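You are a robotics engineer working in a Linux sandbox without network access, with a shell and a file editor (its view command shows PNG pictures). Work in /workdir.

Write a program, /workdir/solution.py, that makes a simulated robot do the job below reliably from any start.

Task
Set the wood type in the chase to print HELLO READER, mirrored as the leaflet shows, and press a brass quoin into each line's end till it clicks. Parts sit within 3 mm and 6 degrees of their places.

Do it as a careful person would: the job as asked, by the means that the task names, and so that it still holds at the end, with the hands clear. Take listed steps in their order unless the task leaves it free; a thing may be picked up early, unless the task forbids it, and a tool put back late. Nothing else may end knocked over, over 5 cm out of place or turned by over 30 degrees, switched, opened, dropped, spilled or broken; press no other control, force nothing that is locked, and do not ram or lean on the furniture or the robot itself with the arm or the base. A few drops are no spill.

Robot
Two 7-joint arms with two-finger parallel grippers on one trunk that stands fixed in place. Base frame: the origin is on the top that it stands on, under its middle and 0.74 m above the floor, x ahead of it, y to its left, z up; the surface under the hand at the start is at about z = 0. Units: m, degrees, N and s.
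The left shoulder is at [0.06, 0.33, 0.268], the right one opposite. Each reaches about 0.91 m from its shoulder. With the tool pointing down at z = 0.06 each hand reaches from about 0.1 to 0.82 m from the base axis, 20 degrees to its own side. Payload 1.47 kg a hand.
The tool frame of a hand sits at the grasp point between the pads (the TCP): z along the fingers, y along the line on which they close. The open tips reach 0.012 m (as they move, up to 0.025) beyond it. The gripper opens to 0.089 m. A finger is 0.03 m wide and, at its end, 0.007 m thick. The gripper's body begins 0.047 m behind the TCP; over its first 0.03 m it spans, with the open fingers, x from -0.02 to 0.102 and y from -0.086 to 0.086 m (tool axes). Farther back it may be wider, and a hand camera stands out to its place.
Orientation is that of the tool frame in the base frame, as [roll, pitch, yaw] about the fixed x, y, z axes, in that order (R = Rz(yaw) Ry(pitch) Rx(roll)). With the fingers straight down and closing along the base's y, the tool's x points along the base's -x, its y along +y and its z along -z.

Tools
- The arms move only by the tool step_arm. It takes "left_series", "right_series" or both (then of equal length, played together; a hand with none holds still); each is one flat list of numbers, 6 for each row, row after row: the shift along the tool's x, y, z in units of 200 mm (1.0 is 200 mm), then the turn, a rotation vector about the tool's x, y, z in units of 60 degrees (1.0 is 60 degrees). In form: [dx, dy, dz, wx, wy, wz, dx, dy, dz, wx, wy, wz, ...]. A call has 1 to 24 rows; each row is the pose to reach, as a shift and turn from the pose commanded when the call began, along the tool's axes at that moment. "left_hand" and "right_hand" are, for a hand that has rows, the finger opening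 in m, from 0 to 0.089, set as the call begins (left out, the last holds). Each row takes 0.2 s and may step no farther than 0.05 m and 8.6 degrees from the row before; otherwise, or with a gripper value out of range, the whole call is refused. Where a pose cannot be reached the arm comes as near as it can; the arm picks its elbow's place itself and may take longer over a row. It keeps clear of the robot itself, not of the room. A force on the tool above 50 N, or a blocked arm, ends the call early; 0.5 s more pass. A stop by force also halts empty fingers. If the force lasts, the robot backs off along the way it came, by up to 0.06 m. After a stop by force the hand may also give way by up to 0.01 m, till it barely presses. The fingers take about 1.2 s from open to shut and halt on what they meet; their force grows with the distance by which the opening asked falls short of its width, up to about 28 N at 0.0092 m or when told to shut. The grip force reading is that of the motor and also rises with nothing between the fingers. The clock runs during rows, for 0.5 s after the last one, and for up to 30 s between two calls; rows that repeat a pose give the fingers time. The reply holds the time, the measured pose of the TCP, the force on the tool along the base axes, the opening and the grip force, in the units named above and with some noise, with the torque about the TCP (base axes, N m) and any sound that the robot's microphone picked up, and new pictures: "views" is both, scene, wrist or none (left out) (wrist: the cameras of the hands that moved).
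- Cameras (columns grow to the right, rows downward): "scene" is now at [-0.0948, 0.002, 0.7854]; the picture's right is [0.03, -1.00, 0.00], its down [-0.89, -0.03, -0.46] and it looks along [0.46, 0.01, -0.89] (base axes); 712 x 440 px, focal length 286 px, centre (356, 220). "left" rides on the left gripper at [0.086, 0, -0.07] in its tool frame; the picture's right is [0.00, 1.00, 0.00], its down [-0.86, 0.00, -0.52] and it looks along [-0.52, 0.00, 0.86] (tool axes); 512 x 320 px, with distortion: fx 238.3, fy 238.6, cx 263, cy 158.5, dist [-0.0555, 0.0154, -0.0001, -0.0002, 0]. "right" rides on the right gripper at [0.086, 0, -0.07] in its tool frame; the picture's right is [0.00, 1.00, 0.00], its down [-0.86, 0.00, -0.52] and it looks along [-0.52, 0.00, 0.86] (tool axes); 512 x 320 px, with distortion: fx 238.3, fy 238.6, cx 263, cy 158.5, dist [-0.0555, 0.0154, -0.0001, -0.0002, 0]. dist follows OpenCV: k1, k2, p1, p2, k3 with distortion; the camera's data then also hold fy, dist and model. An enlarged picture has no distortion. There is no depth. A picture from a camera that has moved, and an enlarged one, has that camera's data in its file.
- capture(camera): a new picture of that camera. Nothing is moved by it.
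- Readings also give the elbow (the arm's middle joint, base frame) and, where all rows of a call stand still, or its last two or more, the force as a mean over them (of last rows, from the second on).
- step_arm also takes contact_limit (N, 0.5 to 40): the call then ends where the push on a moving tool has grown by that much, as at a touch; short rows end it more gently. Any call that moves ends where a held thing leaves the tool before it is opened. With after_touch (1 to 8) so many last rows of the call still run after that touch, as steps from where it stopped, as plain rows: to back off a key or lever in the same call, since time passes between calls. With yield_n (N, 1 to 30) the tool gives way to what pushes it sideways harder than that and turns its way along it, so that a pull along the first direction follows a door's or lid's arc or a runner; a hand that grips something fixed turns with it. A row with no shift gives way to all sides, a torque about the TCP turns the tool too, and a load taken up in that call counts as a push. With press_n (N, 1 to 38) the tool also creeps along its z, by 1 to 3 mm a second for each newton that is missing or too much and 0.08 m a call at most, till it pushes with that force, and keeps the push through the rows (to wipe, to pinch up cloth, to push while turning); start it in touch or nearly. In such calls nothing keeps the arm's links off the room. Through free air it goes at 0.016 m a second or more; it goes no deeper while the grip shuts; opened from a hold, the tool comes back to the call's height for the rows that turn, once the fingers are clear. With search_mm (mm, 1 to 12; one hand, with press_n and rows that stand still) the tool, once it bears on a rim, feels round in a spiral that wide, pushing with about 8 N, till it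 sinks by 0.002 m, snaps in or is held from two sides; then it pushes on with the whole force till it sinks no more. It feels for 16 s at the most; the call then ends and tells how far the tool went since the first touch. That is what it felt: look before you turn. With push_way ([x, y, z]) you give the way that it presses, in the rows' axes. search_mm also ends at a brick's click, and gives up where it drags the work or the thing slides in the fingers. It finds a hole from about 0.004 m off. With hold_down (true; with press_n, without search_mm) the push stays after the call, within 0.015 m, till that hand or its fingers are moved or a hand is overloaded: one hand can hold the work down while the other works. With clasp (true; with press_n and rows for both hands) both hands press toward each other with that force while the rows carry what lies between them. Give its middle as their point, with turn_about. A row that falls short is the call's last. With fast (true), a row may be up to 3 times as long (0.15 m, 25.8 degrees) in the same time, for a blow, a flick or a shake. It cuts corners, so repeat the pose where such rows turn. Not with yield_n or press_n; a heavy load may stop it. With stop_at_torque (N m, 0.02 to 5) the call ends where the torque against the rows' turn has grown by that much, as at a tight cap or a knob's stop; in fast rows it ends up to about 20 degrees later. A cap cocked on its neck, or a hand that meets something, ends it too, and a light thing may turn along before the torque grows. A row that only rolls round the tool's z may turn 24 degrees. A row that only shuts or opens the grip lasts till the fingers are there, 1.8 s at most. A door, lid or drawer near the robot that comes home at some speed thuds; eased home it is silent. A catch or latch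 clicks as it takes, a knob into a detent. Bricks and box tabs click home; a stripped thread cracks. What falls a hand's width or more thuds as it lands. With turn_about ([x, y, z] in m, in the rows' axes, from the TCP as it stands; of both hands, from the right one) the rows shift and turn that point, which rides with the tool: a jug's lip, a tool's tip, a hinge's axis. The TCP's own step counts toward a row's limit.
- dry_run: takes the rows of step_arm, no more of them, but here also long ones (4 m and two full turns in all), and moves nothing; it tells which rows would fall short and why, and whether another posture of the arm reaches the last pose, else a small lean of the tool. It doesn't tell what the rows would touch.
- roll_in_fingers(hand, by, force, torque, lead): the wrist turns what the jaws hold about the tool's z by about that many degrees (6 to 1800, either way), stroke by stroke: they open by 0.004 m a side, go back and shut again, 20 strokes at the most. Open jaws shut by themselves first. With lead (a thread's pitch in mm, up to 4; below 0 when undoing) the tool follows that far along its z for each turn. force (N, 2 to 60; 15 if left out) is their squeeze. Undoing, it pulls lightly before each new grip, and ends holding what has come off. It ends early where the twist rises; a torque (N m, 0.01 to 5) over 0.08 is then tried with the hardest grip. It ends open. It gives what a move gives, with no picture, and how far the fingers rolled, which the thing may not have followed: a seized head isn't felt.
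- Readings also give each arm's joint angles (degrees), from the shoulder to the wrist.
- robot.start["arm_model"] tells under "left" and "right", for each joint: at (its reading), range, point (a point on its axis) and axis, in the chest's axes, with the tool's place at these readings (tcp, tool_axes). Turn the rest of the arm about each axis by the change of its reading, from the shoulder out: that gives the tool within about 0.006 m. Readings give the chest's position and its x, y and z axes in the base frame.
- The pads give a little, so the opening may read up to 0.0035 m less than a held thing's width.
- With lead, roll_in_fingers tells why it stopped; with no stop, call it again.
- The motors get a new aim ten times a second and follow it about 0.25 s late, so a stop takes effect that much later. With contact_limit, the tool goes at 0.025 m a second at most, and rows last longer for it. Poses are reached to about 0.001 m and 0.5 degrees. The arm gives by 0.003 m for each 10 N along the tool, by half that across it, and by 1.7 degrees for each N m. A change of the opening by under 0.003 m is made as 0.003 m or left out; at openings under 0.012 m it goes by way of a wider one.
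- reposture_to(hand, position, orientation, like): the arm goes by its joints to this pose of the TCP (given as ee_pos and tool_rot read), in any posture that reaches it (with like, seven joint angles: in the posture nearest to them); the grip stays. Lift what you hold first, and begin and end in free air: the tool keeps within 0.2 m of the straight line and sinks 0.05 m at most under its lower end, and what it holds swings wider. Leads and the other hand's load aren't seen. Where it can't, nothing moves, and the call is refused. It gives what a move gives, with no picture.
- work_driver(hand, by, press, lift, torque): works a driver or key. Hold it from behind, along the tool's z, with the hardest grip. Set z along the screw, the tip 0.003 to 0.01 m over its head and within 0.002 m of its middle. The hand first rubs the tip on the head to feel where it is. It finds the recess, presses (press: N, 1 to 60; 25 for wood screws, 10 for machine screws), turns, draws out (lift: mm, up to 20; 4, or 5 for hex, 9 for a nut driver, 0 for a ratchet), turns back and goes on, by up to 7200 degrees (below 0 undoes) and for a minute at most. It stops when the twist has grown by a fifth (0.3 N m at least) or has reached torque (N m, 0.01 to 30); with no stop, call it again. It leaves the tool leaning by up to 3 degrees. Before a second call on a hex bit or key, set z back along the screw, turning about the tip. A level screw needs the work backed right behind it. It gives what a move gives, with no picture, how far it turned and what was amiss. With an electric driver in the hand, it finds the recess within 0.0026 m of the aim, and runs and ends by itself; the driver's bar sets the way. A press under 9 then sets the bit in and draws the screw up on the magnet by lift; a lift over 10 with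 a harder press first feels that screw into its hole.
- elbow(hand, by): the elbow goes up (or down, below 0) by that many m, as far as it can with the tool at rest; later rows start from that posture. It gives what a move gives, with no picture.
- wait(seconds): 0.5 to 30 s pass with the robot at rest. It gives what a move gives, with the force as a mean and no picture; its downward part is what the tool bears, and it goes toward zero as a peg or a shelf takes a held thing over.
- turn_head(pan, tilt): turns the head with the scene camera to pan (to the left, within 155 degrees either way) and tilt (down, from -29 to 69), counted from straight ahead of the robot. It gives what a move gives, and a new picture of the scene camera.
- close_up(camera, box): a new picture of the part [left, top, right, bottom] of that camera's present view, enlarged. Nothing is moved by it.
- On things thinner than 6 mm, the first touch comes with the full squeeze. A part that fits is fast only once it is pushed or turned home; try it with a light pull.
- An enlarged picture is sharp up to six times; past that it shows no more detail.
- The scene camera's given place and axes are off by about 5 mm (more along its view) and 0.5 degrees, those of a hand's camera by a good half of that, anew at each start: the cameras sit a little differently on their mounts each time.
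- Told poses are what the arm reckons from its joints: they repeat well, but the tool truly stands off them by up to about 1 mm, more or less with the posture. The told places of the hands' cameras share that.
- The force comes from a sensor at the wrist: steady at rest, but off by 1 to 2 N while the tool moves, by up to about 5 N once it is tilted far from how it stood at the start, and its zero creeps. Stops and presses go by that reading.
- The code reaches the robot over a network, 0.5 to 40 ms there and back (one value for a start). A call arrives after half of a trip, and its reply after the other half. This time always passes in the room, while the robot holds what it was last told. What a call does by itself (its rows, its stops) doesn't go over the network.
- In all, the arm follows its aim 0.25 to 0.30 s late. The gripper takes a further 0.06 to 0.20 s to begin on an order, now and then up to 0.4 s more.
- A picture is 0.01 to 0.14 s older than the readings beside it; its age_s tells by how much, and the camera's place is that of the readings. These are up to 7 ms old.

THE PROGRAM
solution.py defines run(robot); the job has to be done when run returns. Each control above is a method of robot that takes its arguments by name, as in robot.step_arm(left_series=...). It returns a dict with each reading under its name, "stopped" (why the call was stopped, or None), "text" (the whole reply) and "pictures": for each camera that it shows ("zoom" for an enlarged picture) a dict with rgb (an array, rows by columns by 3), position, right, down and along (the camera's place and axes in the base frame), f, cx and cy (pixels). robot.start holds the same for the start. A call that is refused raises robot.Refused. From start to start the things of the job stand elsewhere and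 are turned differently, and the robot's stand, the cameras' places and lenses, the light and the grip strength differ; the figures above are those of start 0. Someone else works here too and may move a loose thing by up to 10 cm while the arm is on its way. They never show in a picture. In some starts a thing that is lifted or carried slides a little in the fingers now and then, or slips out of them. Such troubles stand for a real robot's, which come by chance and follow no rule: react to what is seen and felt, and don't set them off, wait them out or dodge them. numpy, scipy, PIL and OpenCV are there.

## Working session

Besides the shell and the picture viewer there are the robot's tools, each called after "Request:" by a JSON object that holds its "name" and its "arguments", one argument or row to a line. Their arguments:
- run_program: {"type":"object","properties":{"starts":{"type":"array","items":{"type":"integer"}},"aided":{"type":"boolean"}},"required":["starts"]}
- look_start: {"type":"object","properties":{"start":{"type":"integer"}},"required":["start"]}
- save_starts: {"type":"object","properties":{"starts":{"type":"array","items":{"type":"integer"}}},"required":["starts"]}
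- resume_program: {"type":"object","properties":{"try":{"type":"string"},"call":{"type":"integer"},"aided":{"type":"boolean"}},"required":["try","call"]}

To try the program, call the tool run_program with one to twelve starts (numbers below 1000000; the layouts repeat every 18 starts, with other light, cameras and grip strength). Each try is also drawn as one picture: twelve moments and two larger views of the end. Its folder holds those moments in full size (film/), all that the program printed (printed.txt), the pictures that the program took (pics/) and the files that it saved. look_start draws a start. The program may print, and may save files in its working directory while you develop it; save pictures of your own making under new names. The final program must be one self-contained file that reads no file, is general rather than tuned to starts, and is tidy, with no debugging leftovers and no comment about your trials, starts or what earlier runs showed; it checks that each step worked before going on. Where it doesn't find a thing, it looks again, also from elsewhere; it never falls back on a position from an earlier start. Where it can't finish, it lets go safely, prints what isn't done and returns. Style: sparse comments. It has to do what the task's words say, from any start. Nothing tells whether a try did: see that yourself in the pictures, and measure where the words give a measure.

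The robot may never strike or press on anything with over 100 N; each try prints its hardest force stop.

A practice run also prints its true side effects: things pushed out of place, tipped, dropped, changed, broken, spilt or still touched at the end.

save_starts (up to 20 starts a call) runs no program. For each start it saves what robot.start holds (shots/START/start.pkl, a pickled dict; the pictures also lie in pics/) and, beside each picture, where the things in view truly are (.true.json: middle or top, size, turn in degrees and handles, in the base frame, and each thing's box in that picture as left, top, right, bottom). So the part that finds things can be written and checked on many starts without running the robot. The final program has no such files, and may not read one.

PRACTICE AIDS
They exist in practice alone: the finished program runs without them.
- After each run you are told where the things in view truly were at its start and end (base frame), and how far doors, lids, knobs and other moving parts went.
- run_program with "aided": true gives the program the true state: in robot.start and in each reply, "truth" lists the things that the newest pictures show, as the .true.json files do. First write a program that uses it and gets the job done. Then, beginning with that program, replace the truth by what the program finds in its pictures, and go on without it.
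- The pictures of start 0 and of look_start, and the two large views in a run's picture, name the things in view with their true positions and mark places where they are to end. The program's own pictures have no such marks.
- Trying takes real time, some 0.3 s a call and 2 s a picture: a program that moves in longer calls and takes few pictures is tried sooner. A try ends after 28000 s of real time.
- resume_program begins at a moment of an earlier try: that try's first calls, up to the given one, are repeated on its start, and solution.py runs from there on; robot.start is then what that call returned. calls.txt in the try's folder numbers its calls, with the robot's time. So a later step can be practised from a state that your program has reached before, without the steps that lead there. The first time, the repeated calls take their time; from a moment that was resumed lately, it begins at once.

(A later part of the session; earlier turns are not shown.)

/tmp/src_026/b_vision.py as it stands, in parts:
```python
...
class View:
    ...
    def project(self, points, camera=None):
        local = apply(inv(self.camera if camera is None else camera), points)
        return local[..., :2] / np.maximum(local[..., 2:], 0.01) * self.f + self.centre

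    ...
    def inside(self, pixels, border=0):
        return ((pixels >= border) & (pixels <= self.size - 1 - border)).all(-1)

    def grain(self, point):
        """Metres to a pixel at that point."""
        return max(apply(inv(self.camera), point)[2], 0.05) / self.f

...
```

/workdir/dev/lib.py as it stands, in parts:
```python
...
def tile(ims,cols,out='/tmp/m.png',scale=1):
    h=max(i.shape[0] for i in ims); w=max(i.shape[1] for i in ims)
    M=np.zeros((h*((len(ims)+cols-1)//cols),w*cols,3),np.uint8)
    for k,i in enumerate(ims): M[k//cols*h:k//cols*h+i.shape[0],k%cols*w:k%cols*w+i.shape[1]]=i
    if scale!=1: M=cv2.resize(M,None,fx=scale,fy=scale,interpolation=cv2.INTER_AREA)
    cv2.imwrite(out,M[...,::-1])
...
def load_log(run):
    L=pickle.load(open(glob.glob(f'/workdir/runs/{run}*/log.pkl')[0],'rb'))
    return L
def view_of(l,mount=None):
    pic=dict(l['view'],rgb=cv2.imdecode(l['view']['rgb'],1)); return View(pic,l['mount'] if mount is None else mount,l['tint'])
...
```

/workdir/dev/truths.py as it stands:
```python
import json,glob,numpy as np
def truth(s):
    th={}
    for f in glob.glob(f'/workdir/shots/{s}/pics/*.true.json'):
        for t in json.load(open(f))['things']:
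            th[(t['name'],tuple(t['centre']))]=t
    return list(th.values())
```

Request:
{"name": "run_program", "arguments": {
  "starts": [114,116,128,123]
}}

```text
start 114: the program ran to its end; ended at 1401 s after 944 calls; force stops 0; side effects: none; picture: runs/027_start114/film.png
truly, at the start (base frame, m): letter h block middle [0.189, 0.282, 0.012], turned -63.0 degrees; letter e block middle [0.451, 0.073, 0.012], turned 44.0 degrees; letter l block middle [0.189, 0.097, 0.012], turned 155.0 degrees; letter l block middle [0.112, 0.109, 0.012], turned 170.0 degrees; letter o block middle [0.408, 0.137, 0.012], turned 102.0 degrees; letter r block middle [0.185, 0.219, 0.012], turned 75.0 degrees; letter e block middle [0.531, 0.386, 0.012], turned -59.0 degrees; letter a block middle [0.199, -0.072, 0.012], turned -19.0 degrees; letter d block middle [0.377, 0.492, 0.012], turned -176.0 degrees; letter e block middle [0.33, -0.137, 0.012], turned 117.0 degrees; letter r block middle [0.429, 0.204, 0.012], turned -67.0 degrees; brass quoin middle [0.404, -0.05, 0.008], turned 79.0 degrees; brass quoin middle [0.486, 0.132, 0.008], turned -25.0 degrees; letter p block middle [0.387, 0.345, 0.012], turned -89.0 degrees; type leaflet middle [0.628, 0.115, 0.133], turned -91.0 degrees; letter b block middle [0.253, 0.285, 0.012], turned -90.0 degrees
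truly, at the end (base frame, m): letter h block middle [0.344, 0.07, 0.02], turned 90.0 degrees; letter e block middle [0.292, 0.149, 0.02], turned -90.0 degrees; letter l block middle [0.344, 0.114, 0.02], turned -90.0 degrees; letter l block middle [0.344, 0.133, 0.02], turned -90.0 degrees; letter o block middle [0.344, 0.155, 0.02], turned -90.0 degrees; letter r block middle [0.292, 0.053, 0.02], turned -90.0 degrees; letter e block middle [0.292, 0.075, 0.02], turned -90.0 degrees; letter a block middle [0.292, 0.099, 0.02], turned -90.0 degrees; letter d block middle [0.292, 0.126, 0.02], turned -90.0 degrees; letter e block middle [0.344, 0.093, 0.02], turned -90.0 degrees; letter r block middle [0.292, 0.171, 0.02], turned -90.0 degrees; brass quoin middle [0.292, 0.192, 0.018], turned -90.0 degrees; brass quoin middle [0.344, 0.177, 0.018], turned 90.0 degrees
the H of HELLO: let fall
the E of HELLO: let fall
the L of HELLO: let fall
the L of HELLO: let fall
the O of HELLO: let fall
the quoin of HELLO: let fall
the R of READER: let fall
the E of READER: let fall
the A of READER: let fall
the D of READER: let fall
the E of READER: let fall
the R of READER: let fall
the quoin of READER: let fall
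Both lines are set and locked.

start 116: the program ran to its end; ended at 885 s after 594 calls; force stops 0; side effects: none; picture: runs/027_start116/film.png
truly, at the start (base frame, m): letter h block middle [0.384, 0.253, 0.012], turned -94.0 degrees; letter e block middle [0.318, 0.224, 0.012], turned 162.0 degrees; letter l block middle [0.219, 0.105, 0.012], turned 152.0 degrees; letter l block middle [0.328, -0.202, 0.012], turned 101.0 degrees; letter o block middle [0.188, 0.048, 0.012], turned -150.0 degrees; letter r block middle [0.125, 0.046, 0.012], turned 22.0 degrees; letter e block middle [0.093, 0.226, 0.012], turned -55.0 degrees; letter a block middle [0.432, -0.039, 0.012], turned -106.0 degrees; letter d block middle [0.454, 0.031, 0.012], turned -126.0 degrees; letter e block middle [0.455, -0.263, 0.012], turned -177.0 degrees; letter r block middle [0.16, 0.133, 0.012], turned 115.0 degrees; brass quoin middle [0.211, -0.112, 0.008], turned -19.0 degrees; brass quoin middle [0.298, -0.122, 0.008], turned -44.0 degrees; letter p block middle [0.387, 0.295, 0.012], turned -89.0 degrees; teal pen blank middle [0.407, -0.37, 0.087], turned -90.0 degrees; pen end knob middle [0.307, -0.311, 0.016], turned -90.0 degrees
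truly, at the end (base frame, m): 
the H of HELLO: let fall
the E of HELLO: the grip missed
the E of HELLO: let fall
the E of HELLO: the fingers met something
the L of HELLO: let fall
the L of HELLO: let fall
the O of HELLO: let fall
the quoin of HELLO: let fall
the R of READER: let fall
the E of READER: let fall
the A of READER: let fall
the A of READER: none can be reached
the A of READER: none can be reached
the A of READER: none can be reached
Stopped: the A of READER could not be set
Not done: the A of READER, the D of READER, the E of READER, the R of READER, the quoin of READER

start 128: the program ran to its end; ended at 1038 s after 655 calls; force stops 0; side effects: none; picture: runs/027_start128/film.png
truly, at the start (base frame, m): letter h block middle [0.135, -0.208, 0.012], turned -54.0 degrees; letter e block middle [0.372, -0.072, 0.012], turned 10.0 degrees; letter l block middle [0.409, -0.031, 0.012], turned -44.0 degrees; letter l block middle [0.309, -0.373, 0.012], turned 179.0 degrees; letter o block middle [0.186, 0.002, 0.012], turned 122.0 degrees; letter r block middle [0.449, -0.108, 0.012], turned 171.0 degrees; letter e block middle [0.065, 0.134, 0.012], turned -154.0 degrees; letter a block middle [0.331, -0.456, 0.012], turned 26.0 degrees; letter d block middle [0.241, 0.089, 0.012], turned 41.0 degrees; letter e block middle [0.39, -0.287, 0.012], turned 171.0 degrees; letter r block middle [0.21, -0.231, 0.012], turned -10.0 degrees; brass quoin middle [0.358, 0.007, 0.008], turned 69.0 degrees; brass quoin middle [0.221, -0.334, 0.008], turned 144.0 degrees; type leaflet middle [0.519, 0.047, 0.133], turned -45.0 degrees; blue ball bead middle [0.509, -0.426, 0.016], turned -45.0 degrees; letter f block middle [0.437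, -0.362, 0.012], turned -50.0 degrees
truly, at the end (base frame, m): letter h block middle [0.336, -0.132, 0.02], turned -45.0 degrees; letter e block middle [0.295, -0.164, 0.02], turned -45.0 degrees; letter l block middle [0.304, -0.101, 0.02], turned -45.0 degrees; letter l block middle [0.29, -0.087, 0.02], turned -45.0 degrees; letter o block middle [0.275, -0.071, 0.02], turned 135.0 degrees; letter r block middle [0.31, -0.18, 0.02], turned -45.0 degrees; letter e block middle [0.197, 0.015, 0.011], turned -16.0 degrees; letter a block middle [0.277, -0.147, 0.02], turned -46.0 degrees; letter d block middle [0.257, -0.126, 0.024], turned -50.0 degrees; letter e block middle [0.318, -0.115, 0.02], turned -45.0 degrees; letter r block middle [0.209, -0.238, 0.012], turned -4.0 degrees; brass quoin middle [0.26, -0.056, 0.018], turned 134.0 degrees; brass quoin middle [0.324, 0.013, 0.01], turned -12.0 degrees
the H of HELLO: let fall
the E of HELLO: let fall
the L of HELLO: let fall
the L of HELLO: let fall
the O of HELLO: let fall
the quoin of HELLO: let fall
the R of READER: let fall
the E of READER: let fall
the A of READER: let fall
the A of READER: stopped on the way: stopped in row 3 (right hand): the held thing left the tool; the commanded pose is now the measured one
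the D of READER: let fall
the D of READER: none can be reached
the D of READER: none can be reached
the D of READER: none can be reached
Stopped: the D of READER could not be set
Not done: the D of READER, the E of READER, the R of READER, the quoin of READER

start 123: the program ran to its end; ended at 2005 s after 1503 calls; force stops 0; side effects: none; picture: runs/027_start123/film.png
truly, at the start (base frame, m): letter h block middle [0.101, -0.132, 0.012], turned 45.0 degrees; letter e block middle [0.174, -0.328, 0.012], turned -79.0 degrees; letter l block middle [0.158, 0.055, 0.012], turned 162.0 degrees; letter l block middle [0.16, -0.271, 0.012], turned 142.0 degrees; letter o block middle [0.3, -0.266, 0.012], turned -133.0 degrees; letter r block middle [0.254, -0.04, 0.012], turned -90.0 degrees; letter e block middle [0.228, -0.267, 0.012], turned 119.0 degrees; letter a block middle [0.489, -0.127, 0.012], turned 80.0 degrees; letter d block middle [0.384, -0.087, 0.012], turned 114.0 degrees; letter e block middle [0.484, -0.209, 0.012], turned -3.0 degrees; letter r block middle [0.148, 0.132, 0.012], turned 139.0 degrees; brass quoin middle [0.355, -0.313, 0.008], turned -112.0 degrees; brass quoin middle [0.569, -0.334, 0.008], turned -29.0 degrees; type leaflet middle [0.626, -0.043, 0.133], turned -41.0 degrees; letter p block middle [0.242, 0.023, 0.012], turned -44.0 degrees; letter f block middle [0.508, -0.433, 0.012], turned -50.0 degrees
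truly, at the end (base frame, m): letter h block middle [0.406, -0.202, 0.02], turned -45.0 degrees; letter e block middle [0.441, -0.095, 0.015], turned 55.0 degrees; letter l block middle [0.361, -0.158, 0.02], turned -45.0 degrees; letter l block middle [0.375, -0.172, 0.02], turned -45.0 degrees; letter o block middle [0.345, -0.142, 0.02], turned -45.0 degrees; letter r block middle [0.254, -0.04, 0.012], turned -90.0 degrees; letter e block middle [0.366, -0.235, 0.02], turned -45.0 degrees; letter a block middle [0.348, -0.219, 0.02], turned -45.0 degrees; letter d block middle [0.33, -0.2, 0.02], turned -45.0 degrees; letter e block middle [0.389, -0.186, 0.02], turned -45.0 degrees; letter r block middle [0.381, -0.251, 0.02], turned -45.0 degrees; brass quoin middle [0.33, -0.127, 0.018], turned 135.0 degrees; brass quoin middle [0.517, -0.333, 0.008], turned 124.0 degrees
the H of HELLO: let fall
the E of HELLO: let fall
the L of HELLO: let fall
the L of HELLO: let fall
the O of HELLO: let fall
the quoin of HELLO: let fall
the R of READER: let fall
the E of READER: fell short
the E of READER: no room to set it down
the E of READER: let fall
the A of READER: let fall
the D of READER: let fall
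the E of READER: none is in sight
the E of READER: none is in sight
the E of READER: none is in sight
Stopped: the E of READER could not be set
Not done: the E of READER, the R of READER, the quoin of READER
```

```bash
cd /workdir; for r in 116 128; do echo == $r; tac runs/027_start$r/trace.txt | awk '{print} /SABOTAGE/{exit}' | tac | grep -v travel | cut -c1-160 | head -24; done; echo == 123;  tac runs/027_start123/trace.txt | awk '{print} /SABOTAGE the E/{exit}' | tac | grep -v "travel\|scan" | cut -c1-150 | grep -n "" | awk 'NR<12 || /TUMBLED|TROUBLE|missing|SABO|set down/' | head -60
```

```text
== 116
[733 p172 t858] SABOTAGE the A of READER hover (291.3 61.1 86.0 y-91.5)
[735 p172 t860] TROUBLE let fall
[735 p172 t860] missing Counter({'A': 1}) [0.3 0.1 0.1]
[737 p173 t862] scan right D0.97(453,30) patches (294,52)
[738 p174 t862] scan right P0.98(387,295) D0.98(454,30) B0.97(247,238) patches (294,53)
[740 p175 t864] examine right 268.600 [293.8  52.6] [294.4  47.6  35. ]
[743 p177 t868] examine right 358.600 [294.4  47.6] [301.6  53.9  35. ]
[746 p179 t872] examine right 448.600 [301.6  53.9] [296.4  68.6  35. ]
[748 p181 t876] examine right 538.600 [294.4  56.5] [278.6  54.1  35. ]
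[750 p182 t876] TUMBLED A (294.3 53.9 25.5 y-89.7) [ 0.1 -3.7  9.3] 1.345
[756 p182 t885] TROUBLE none can be reached
[757 p182 t885] TROUBLE none can be reached
[758 p182 t885] TROUBLE none can be reached
[758 p182 t885] STOPPED the A of READER could not be set
[758 p182 t885] END
== 128
[871 p173 t1005] SABOTAGE the D of READER hover (252.6 -122.7 83.2 y-47.5)
[873 p173 t1008] TROUBLE let fall
[873 p173 t1008] missing Counter({'D': 1}) [ 0.3 -0.1  0.1]
[875 p174 t1010] scan right R0.96(210,-236) patches (259,-125)
[876 p175 t1010] scan right B0.98(121,-41) q0.55(325,12) q0.50(173,95) patches (259,-125)
[879 p176 t1012] examine right -47.326 [ 258.8 -125. ] [ 260.5 -129.2   35. ]
[881 p178 t1016] examine right 42.674 [ 260.5 -129.2] [ 262.9 -119.4   35. ]
[884 p180 t1020] examine right 132.674 [ 262.9 -119.4] [ 245.6 -112.3   35. ]
[889 p182 t1026] examine right 222.674 [ 254.1 -123.1] [ 249.2 -128.8   35. ]
[892 p183 t1026] TUMBLED D (257.2 -124.7 25.2 y-50.2) [ 0.3 -4.   9.1] 1.277
[899 p183 t1038] TROUBLE none can be reached
[900 p183 t1038] TROUBLE none can be reached
[901 p183 t1038] TROUBLE none can be reached
[901 p183 t1038] STOPPED the D of READER could not be set
[901 p183 t1038] END
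== 123
1:[725 p141 t823] SABOTAGE the E of READER table (374.5 -47.4 92.4 y-132.6)
2:[727 p141 t825] TROUBLE let fall
3:[727 p141 t825] missing Counter({'E': 1}) [ 0.4 -0.   0.1]
4:[765 p164 t858] examine left 179.862 [373.3 -46.9] None
5:[768 p166 t862] examine left 269.862 [373.3 -46.9] None
6:[770 p168 t864] examine left 269.823 [ 332.6 -126.6] None
7:[772 p170 t867] examine left 359.823 [ 332.6 -126.6] None
8:[774 p172 t868] examine left -0.125 [ 363.1 -156.9] None
9:[777 p174 t872] examine left 89.875 [ 363.1 -156.9] None
10:[778 p176 t873] examine left 89.941 [ 391.4 -185. ] None
11:[784 p178 t882] examine left 179.941 [ 391.4 -185. ] None
29:[919 p210 t1042] set down (481.9 -267.8 12.6 y-170.0) -0.918 [1.1 0.  0.5]
44:[958 p214 t1086] SABOTAGE the A of READER chase (390.6 -199.6 83.2 y3.3)
45:[959 p214 t1088] TROUBLE let fall
46:[959 p214 t1088] missing Counter({'A': 1, 'E': 1}) [ 0.4 -0.2  0.1]
51:[981 p224 t1110] TUMBLED A (446.6 -310.8 14.3 y-107.0) [10.  -0.1  0.2] 1.143
80:[1140 p291 t1296] set down (481.9 -267.7 13.0 y159.0) -0.600 [0.1 0.4 0.8]
86:[1172 p292 t1331] set down (481.9 -268.6 15.2 y-126.0) 1.860 [-0.7 -0.1  1.3]
101:[1205 p296 t1367] set down (374.2 -35.3 11.5 y83.1) 0.000 [0.2 0.1 0.6]
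106:[1222 p297 t1388] SABOTAGE the D of READER type (352.9 -138.2 82.5 y160.2)
107:[1224 p297 t1390] TROUBLE let fall
108:[1224 p297 t1390] missing Counter({'D': 1, 'E': 1}) [ 0.4 -0.1  0.1]
113:[1244 p307 t1412] TUMBLED D (410.2 -81.7 13.4 y123.7) [-10.   -0.    0.2] 0.963
144:[1412 p378 t1610] set down (480.3 -141.1 12.7 y132.2) -0.378 [-1.3 -0.8 -0.3]
154:[1436 p381 t1640] TROUBLE none is in sight
155:[1436 p381 t1640] missing Counter({'E': 1}) [ 0.3 -0.2  0. ]
181:[1585 p453 t1818] TROUBLE none is in sight
182:[1585 p453 t1818] missing Counter({'E': 1}) [ 0.3 -0.2  0. ]
208:[1738 p524 t2005] TROUBLE none is in sight
```

```bash
cd /workdir; awk '/SABOTAGE the E of READER/{f=1} f' runs/027_start123/trace.txt | grep "scan" | head -24 | cut -c1-150; cd dev; python - <<'EOF'
from lib import *
L=load_log('027_start123')
P=np.array([0.441,-0.095,0.015]); ims=[]
for i in range(141,200):
    l=L[i]
    if l.get('view') is None: continue
    v=view_of(l); p=v.project(P)
    if v.inside(p,15):
        x,y=p.astype(int); r=int(0.05/v.grain(P))
        M=np.float32([[120/r,0,120-x*120/r],[0,120/r,120-y*120/r]])
        a=cv2.warpAffine(v.rgb,M,(240,240)).astype(np.uint8); g=cv2.warpAffine(np.clip(v.glow*600,0,255),M,(240,240)).astype(np.uint8)
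        cv2.putText(a,'%d %s'%(i+1,l['camera']),(3,14),0,0.5,(0,255,0),1); ims+= [a,np.dstack([g]*3)]
tile(ims[:16],4)
print(len(ims)//2)
EOF
```

```text
[738 p142 t839] scan right B0.96(191,-113) P0.99(242,25) R0.96(255,-38) D0.96(385,-84) q0.57(439,-94) patches 
[739 p143 t839] scan right D0.97(385,-84) R0.97(255,-38) P0.99(242,25) q0.59(439,-94) patches 
[743 p144 t846] scan scene A0.99(490,-125) patches 
[744 p145 t846] scan scene P0.98(243,22) R0.96(256,-40) D0.95(385,-86) patches 
[745 p146 t846] scan scene  patches 
[747 p147 t846] scan scene F0.97(509,-429) A0.99(490,-125) q0.78(518,-330) patches (652,-493)
[748 p148 t846] scan scene B0.96(192,-115) patches 
[749 p149 t846] scan scene  patches 
[750 p150 t846] scan left  patches 
[750 p151 t846] scan left P0.98(245,21) R0.96(257,-41) patches 
[751 p152 t846] scan left  patches 
[752 p153 t846] scan left A0.97(493,-129) D0.96(387,-89) patches 
[752 p154 t846] scan left B0.97(192,-117) R0.95(258,-41) patches 
[753 p155 t846] scan left  patches 
[754 p156 t846] scan right  patches 
[754 p157 t846] scan right P0.98(242,21) R0.96(255,-41) patches 
[755 p158 t846] scan right  patches 
[756 p159 t846] scan right D0.96(385,-87) A0.97(490,-127) patches 
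[756 p160 t846] scan right B0.96(191,-116) R0.96(255,-41) patches 
[757 p161 t846] scan right  patches 
[758 p162 t846] scan right F0.98(510,-433) patches 
[758 p163 t846] scan right  patches 
[786 p180 t884] scan left B0.97(190,-114) patches 
[787 p181 t884] scan left R0.97(255,-39) B0.97(190,-115) D0.99(384,-86) patches 
10
```

View /tmp/m.png

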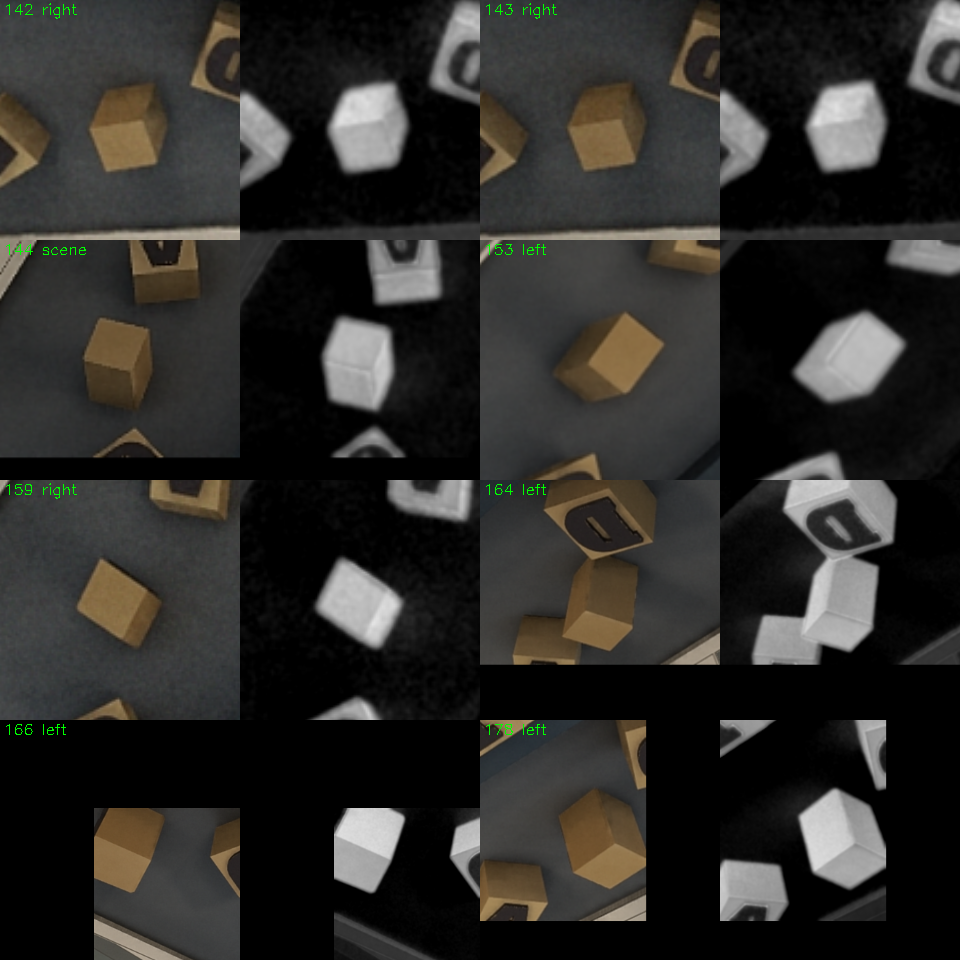

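```bash
cd /workdir && ls && wc -l src/*.py && cat build.py && ls runs 2>/dev/null | tail -20
```

```text
build.py
dev
pics
runs
shots
solution.py
src
start0
   130 src/a_geom.py
   623 src/b_vision.py
   256 src/c_arm.py
   241 src/d_plan.py
   756 src/e_task.py
    34 src/z_dev.py
  2040 total
import glob,sys,re
text="".join(open(f).read().rstrip("\n")+"\n\n" for f in sorted(glob.glob('/workdir/src/[a-y]_*.py'))).rstrip("\n")+"\n"
if len(sys.argv)>1 and sys.argv[1]=='drop': text+=open('/workdir/src/z_dev.py').read()
if len(sys.argv)>1 and sys.argv[1]=='final':
    text="".join(l for l in text.splitlines(True) if not l.rstrip().endswith('#D'))
    text=re.sub(r"\n{4,}","\n\n\n",text)
compile(text,'solution.py','exec')
open('/workdir/solution.py','w').write(text)
print(len(text.splitlines()),'lines')
024_start65
025_start139
025_start146
025_start148
025_start159
025_start65
025_start83
026_start1008
026_start1009
026_start1011
026_start1013
026_start1014
026_start1015
026_start1016
026_start1018
026_start1024
027_start114
027_start116
027_start123
027_start128
```

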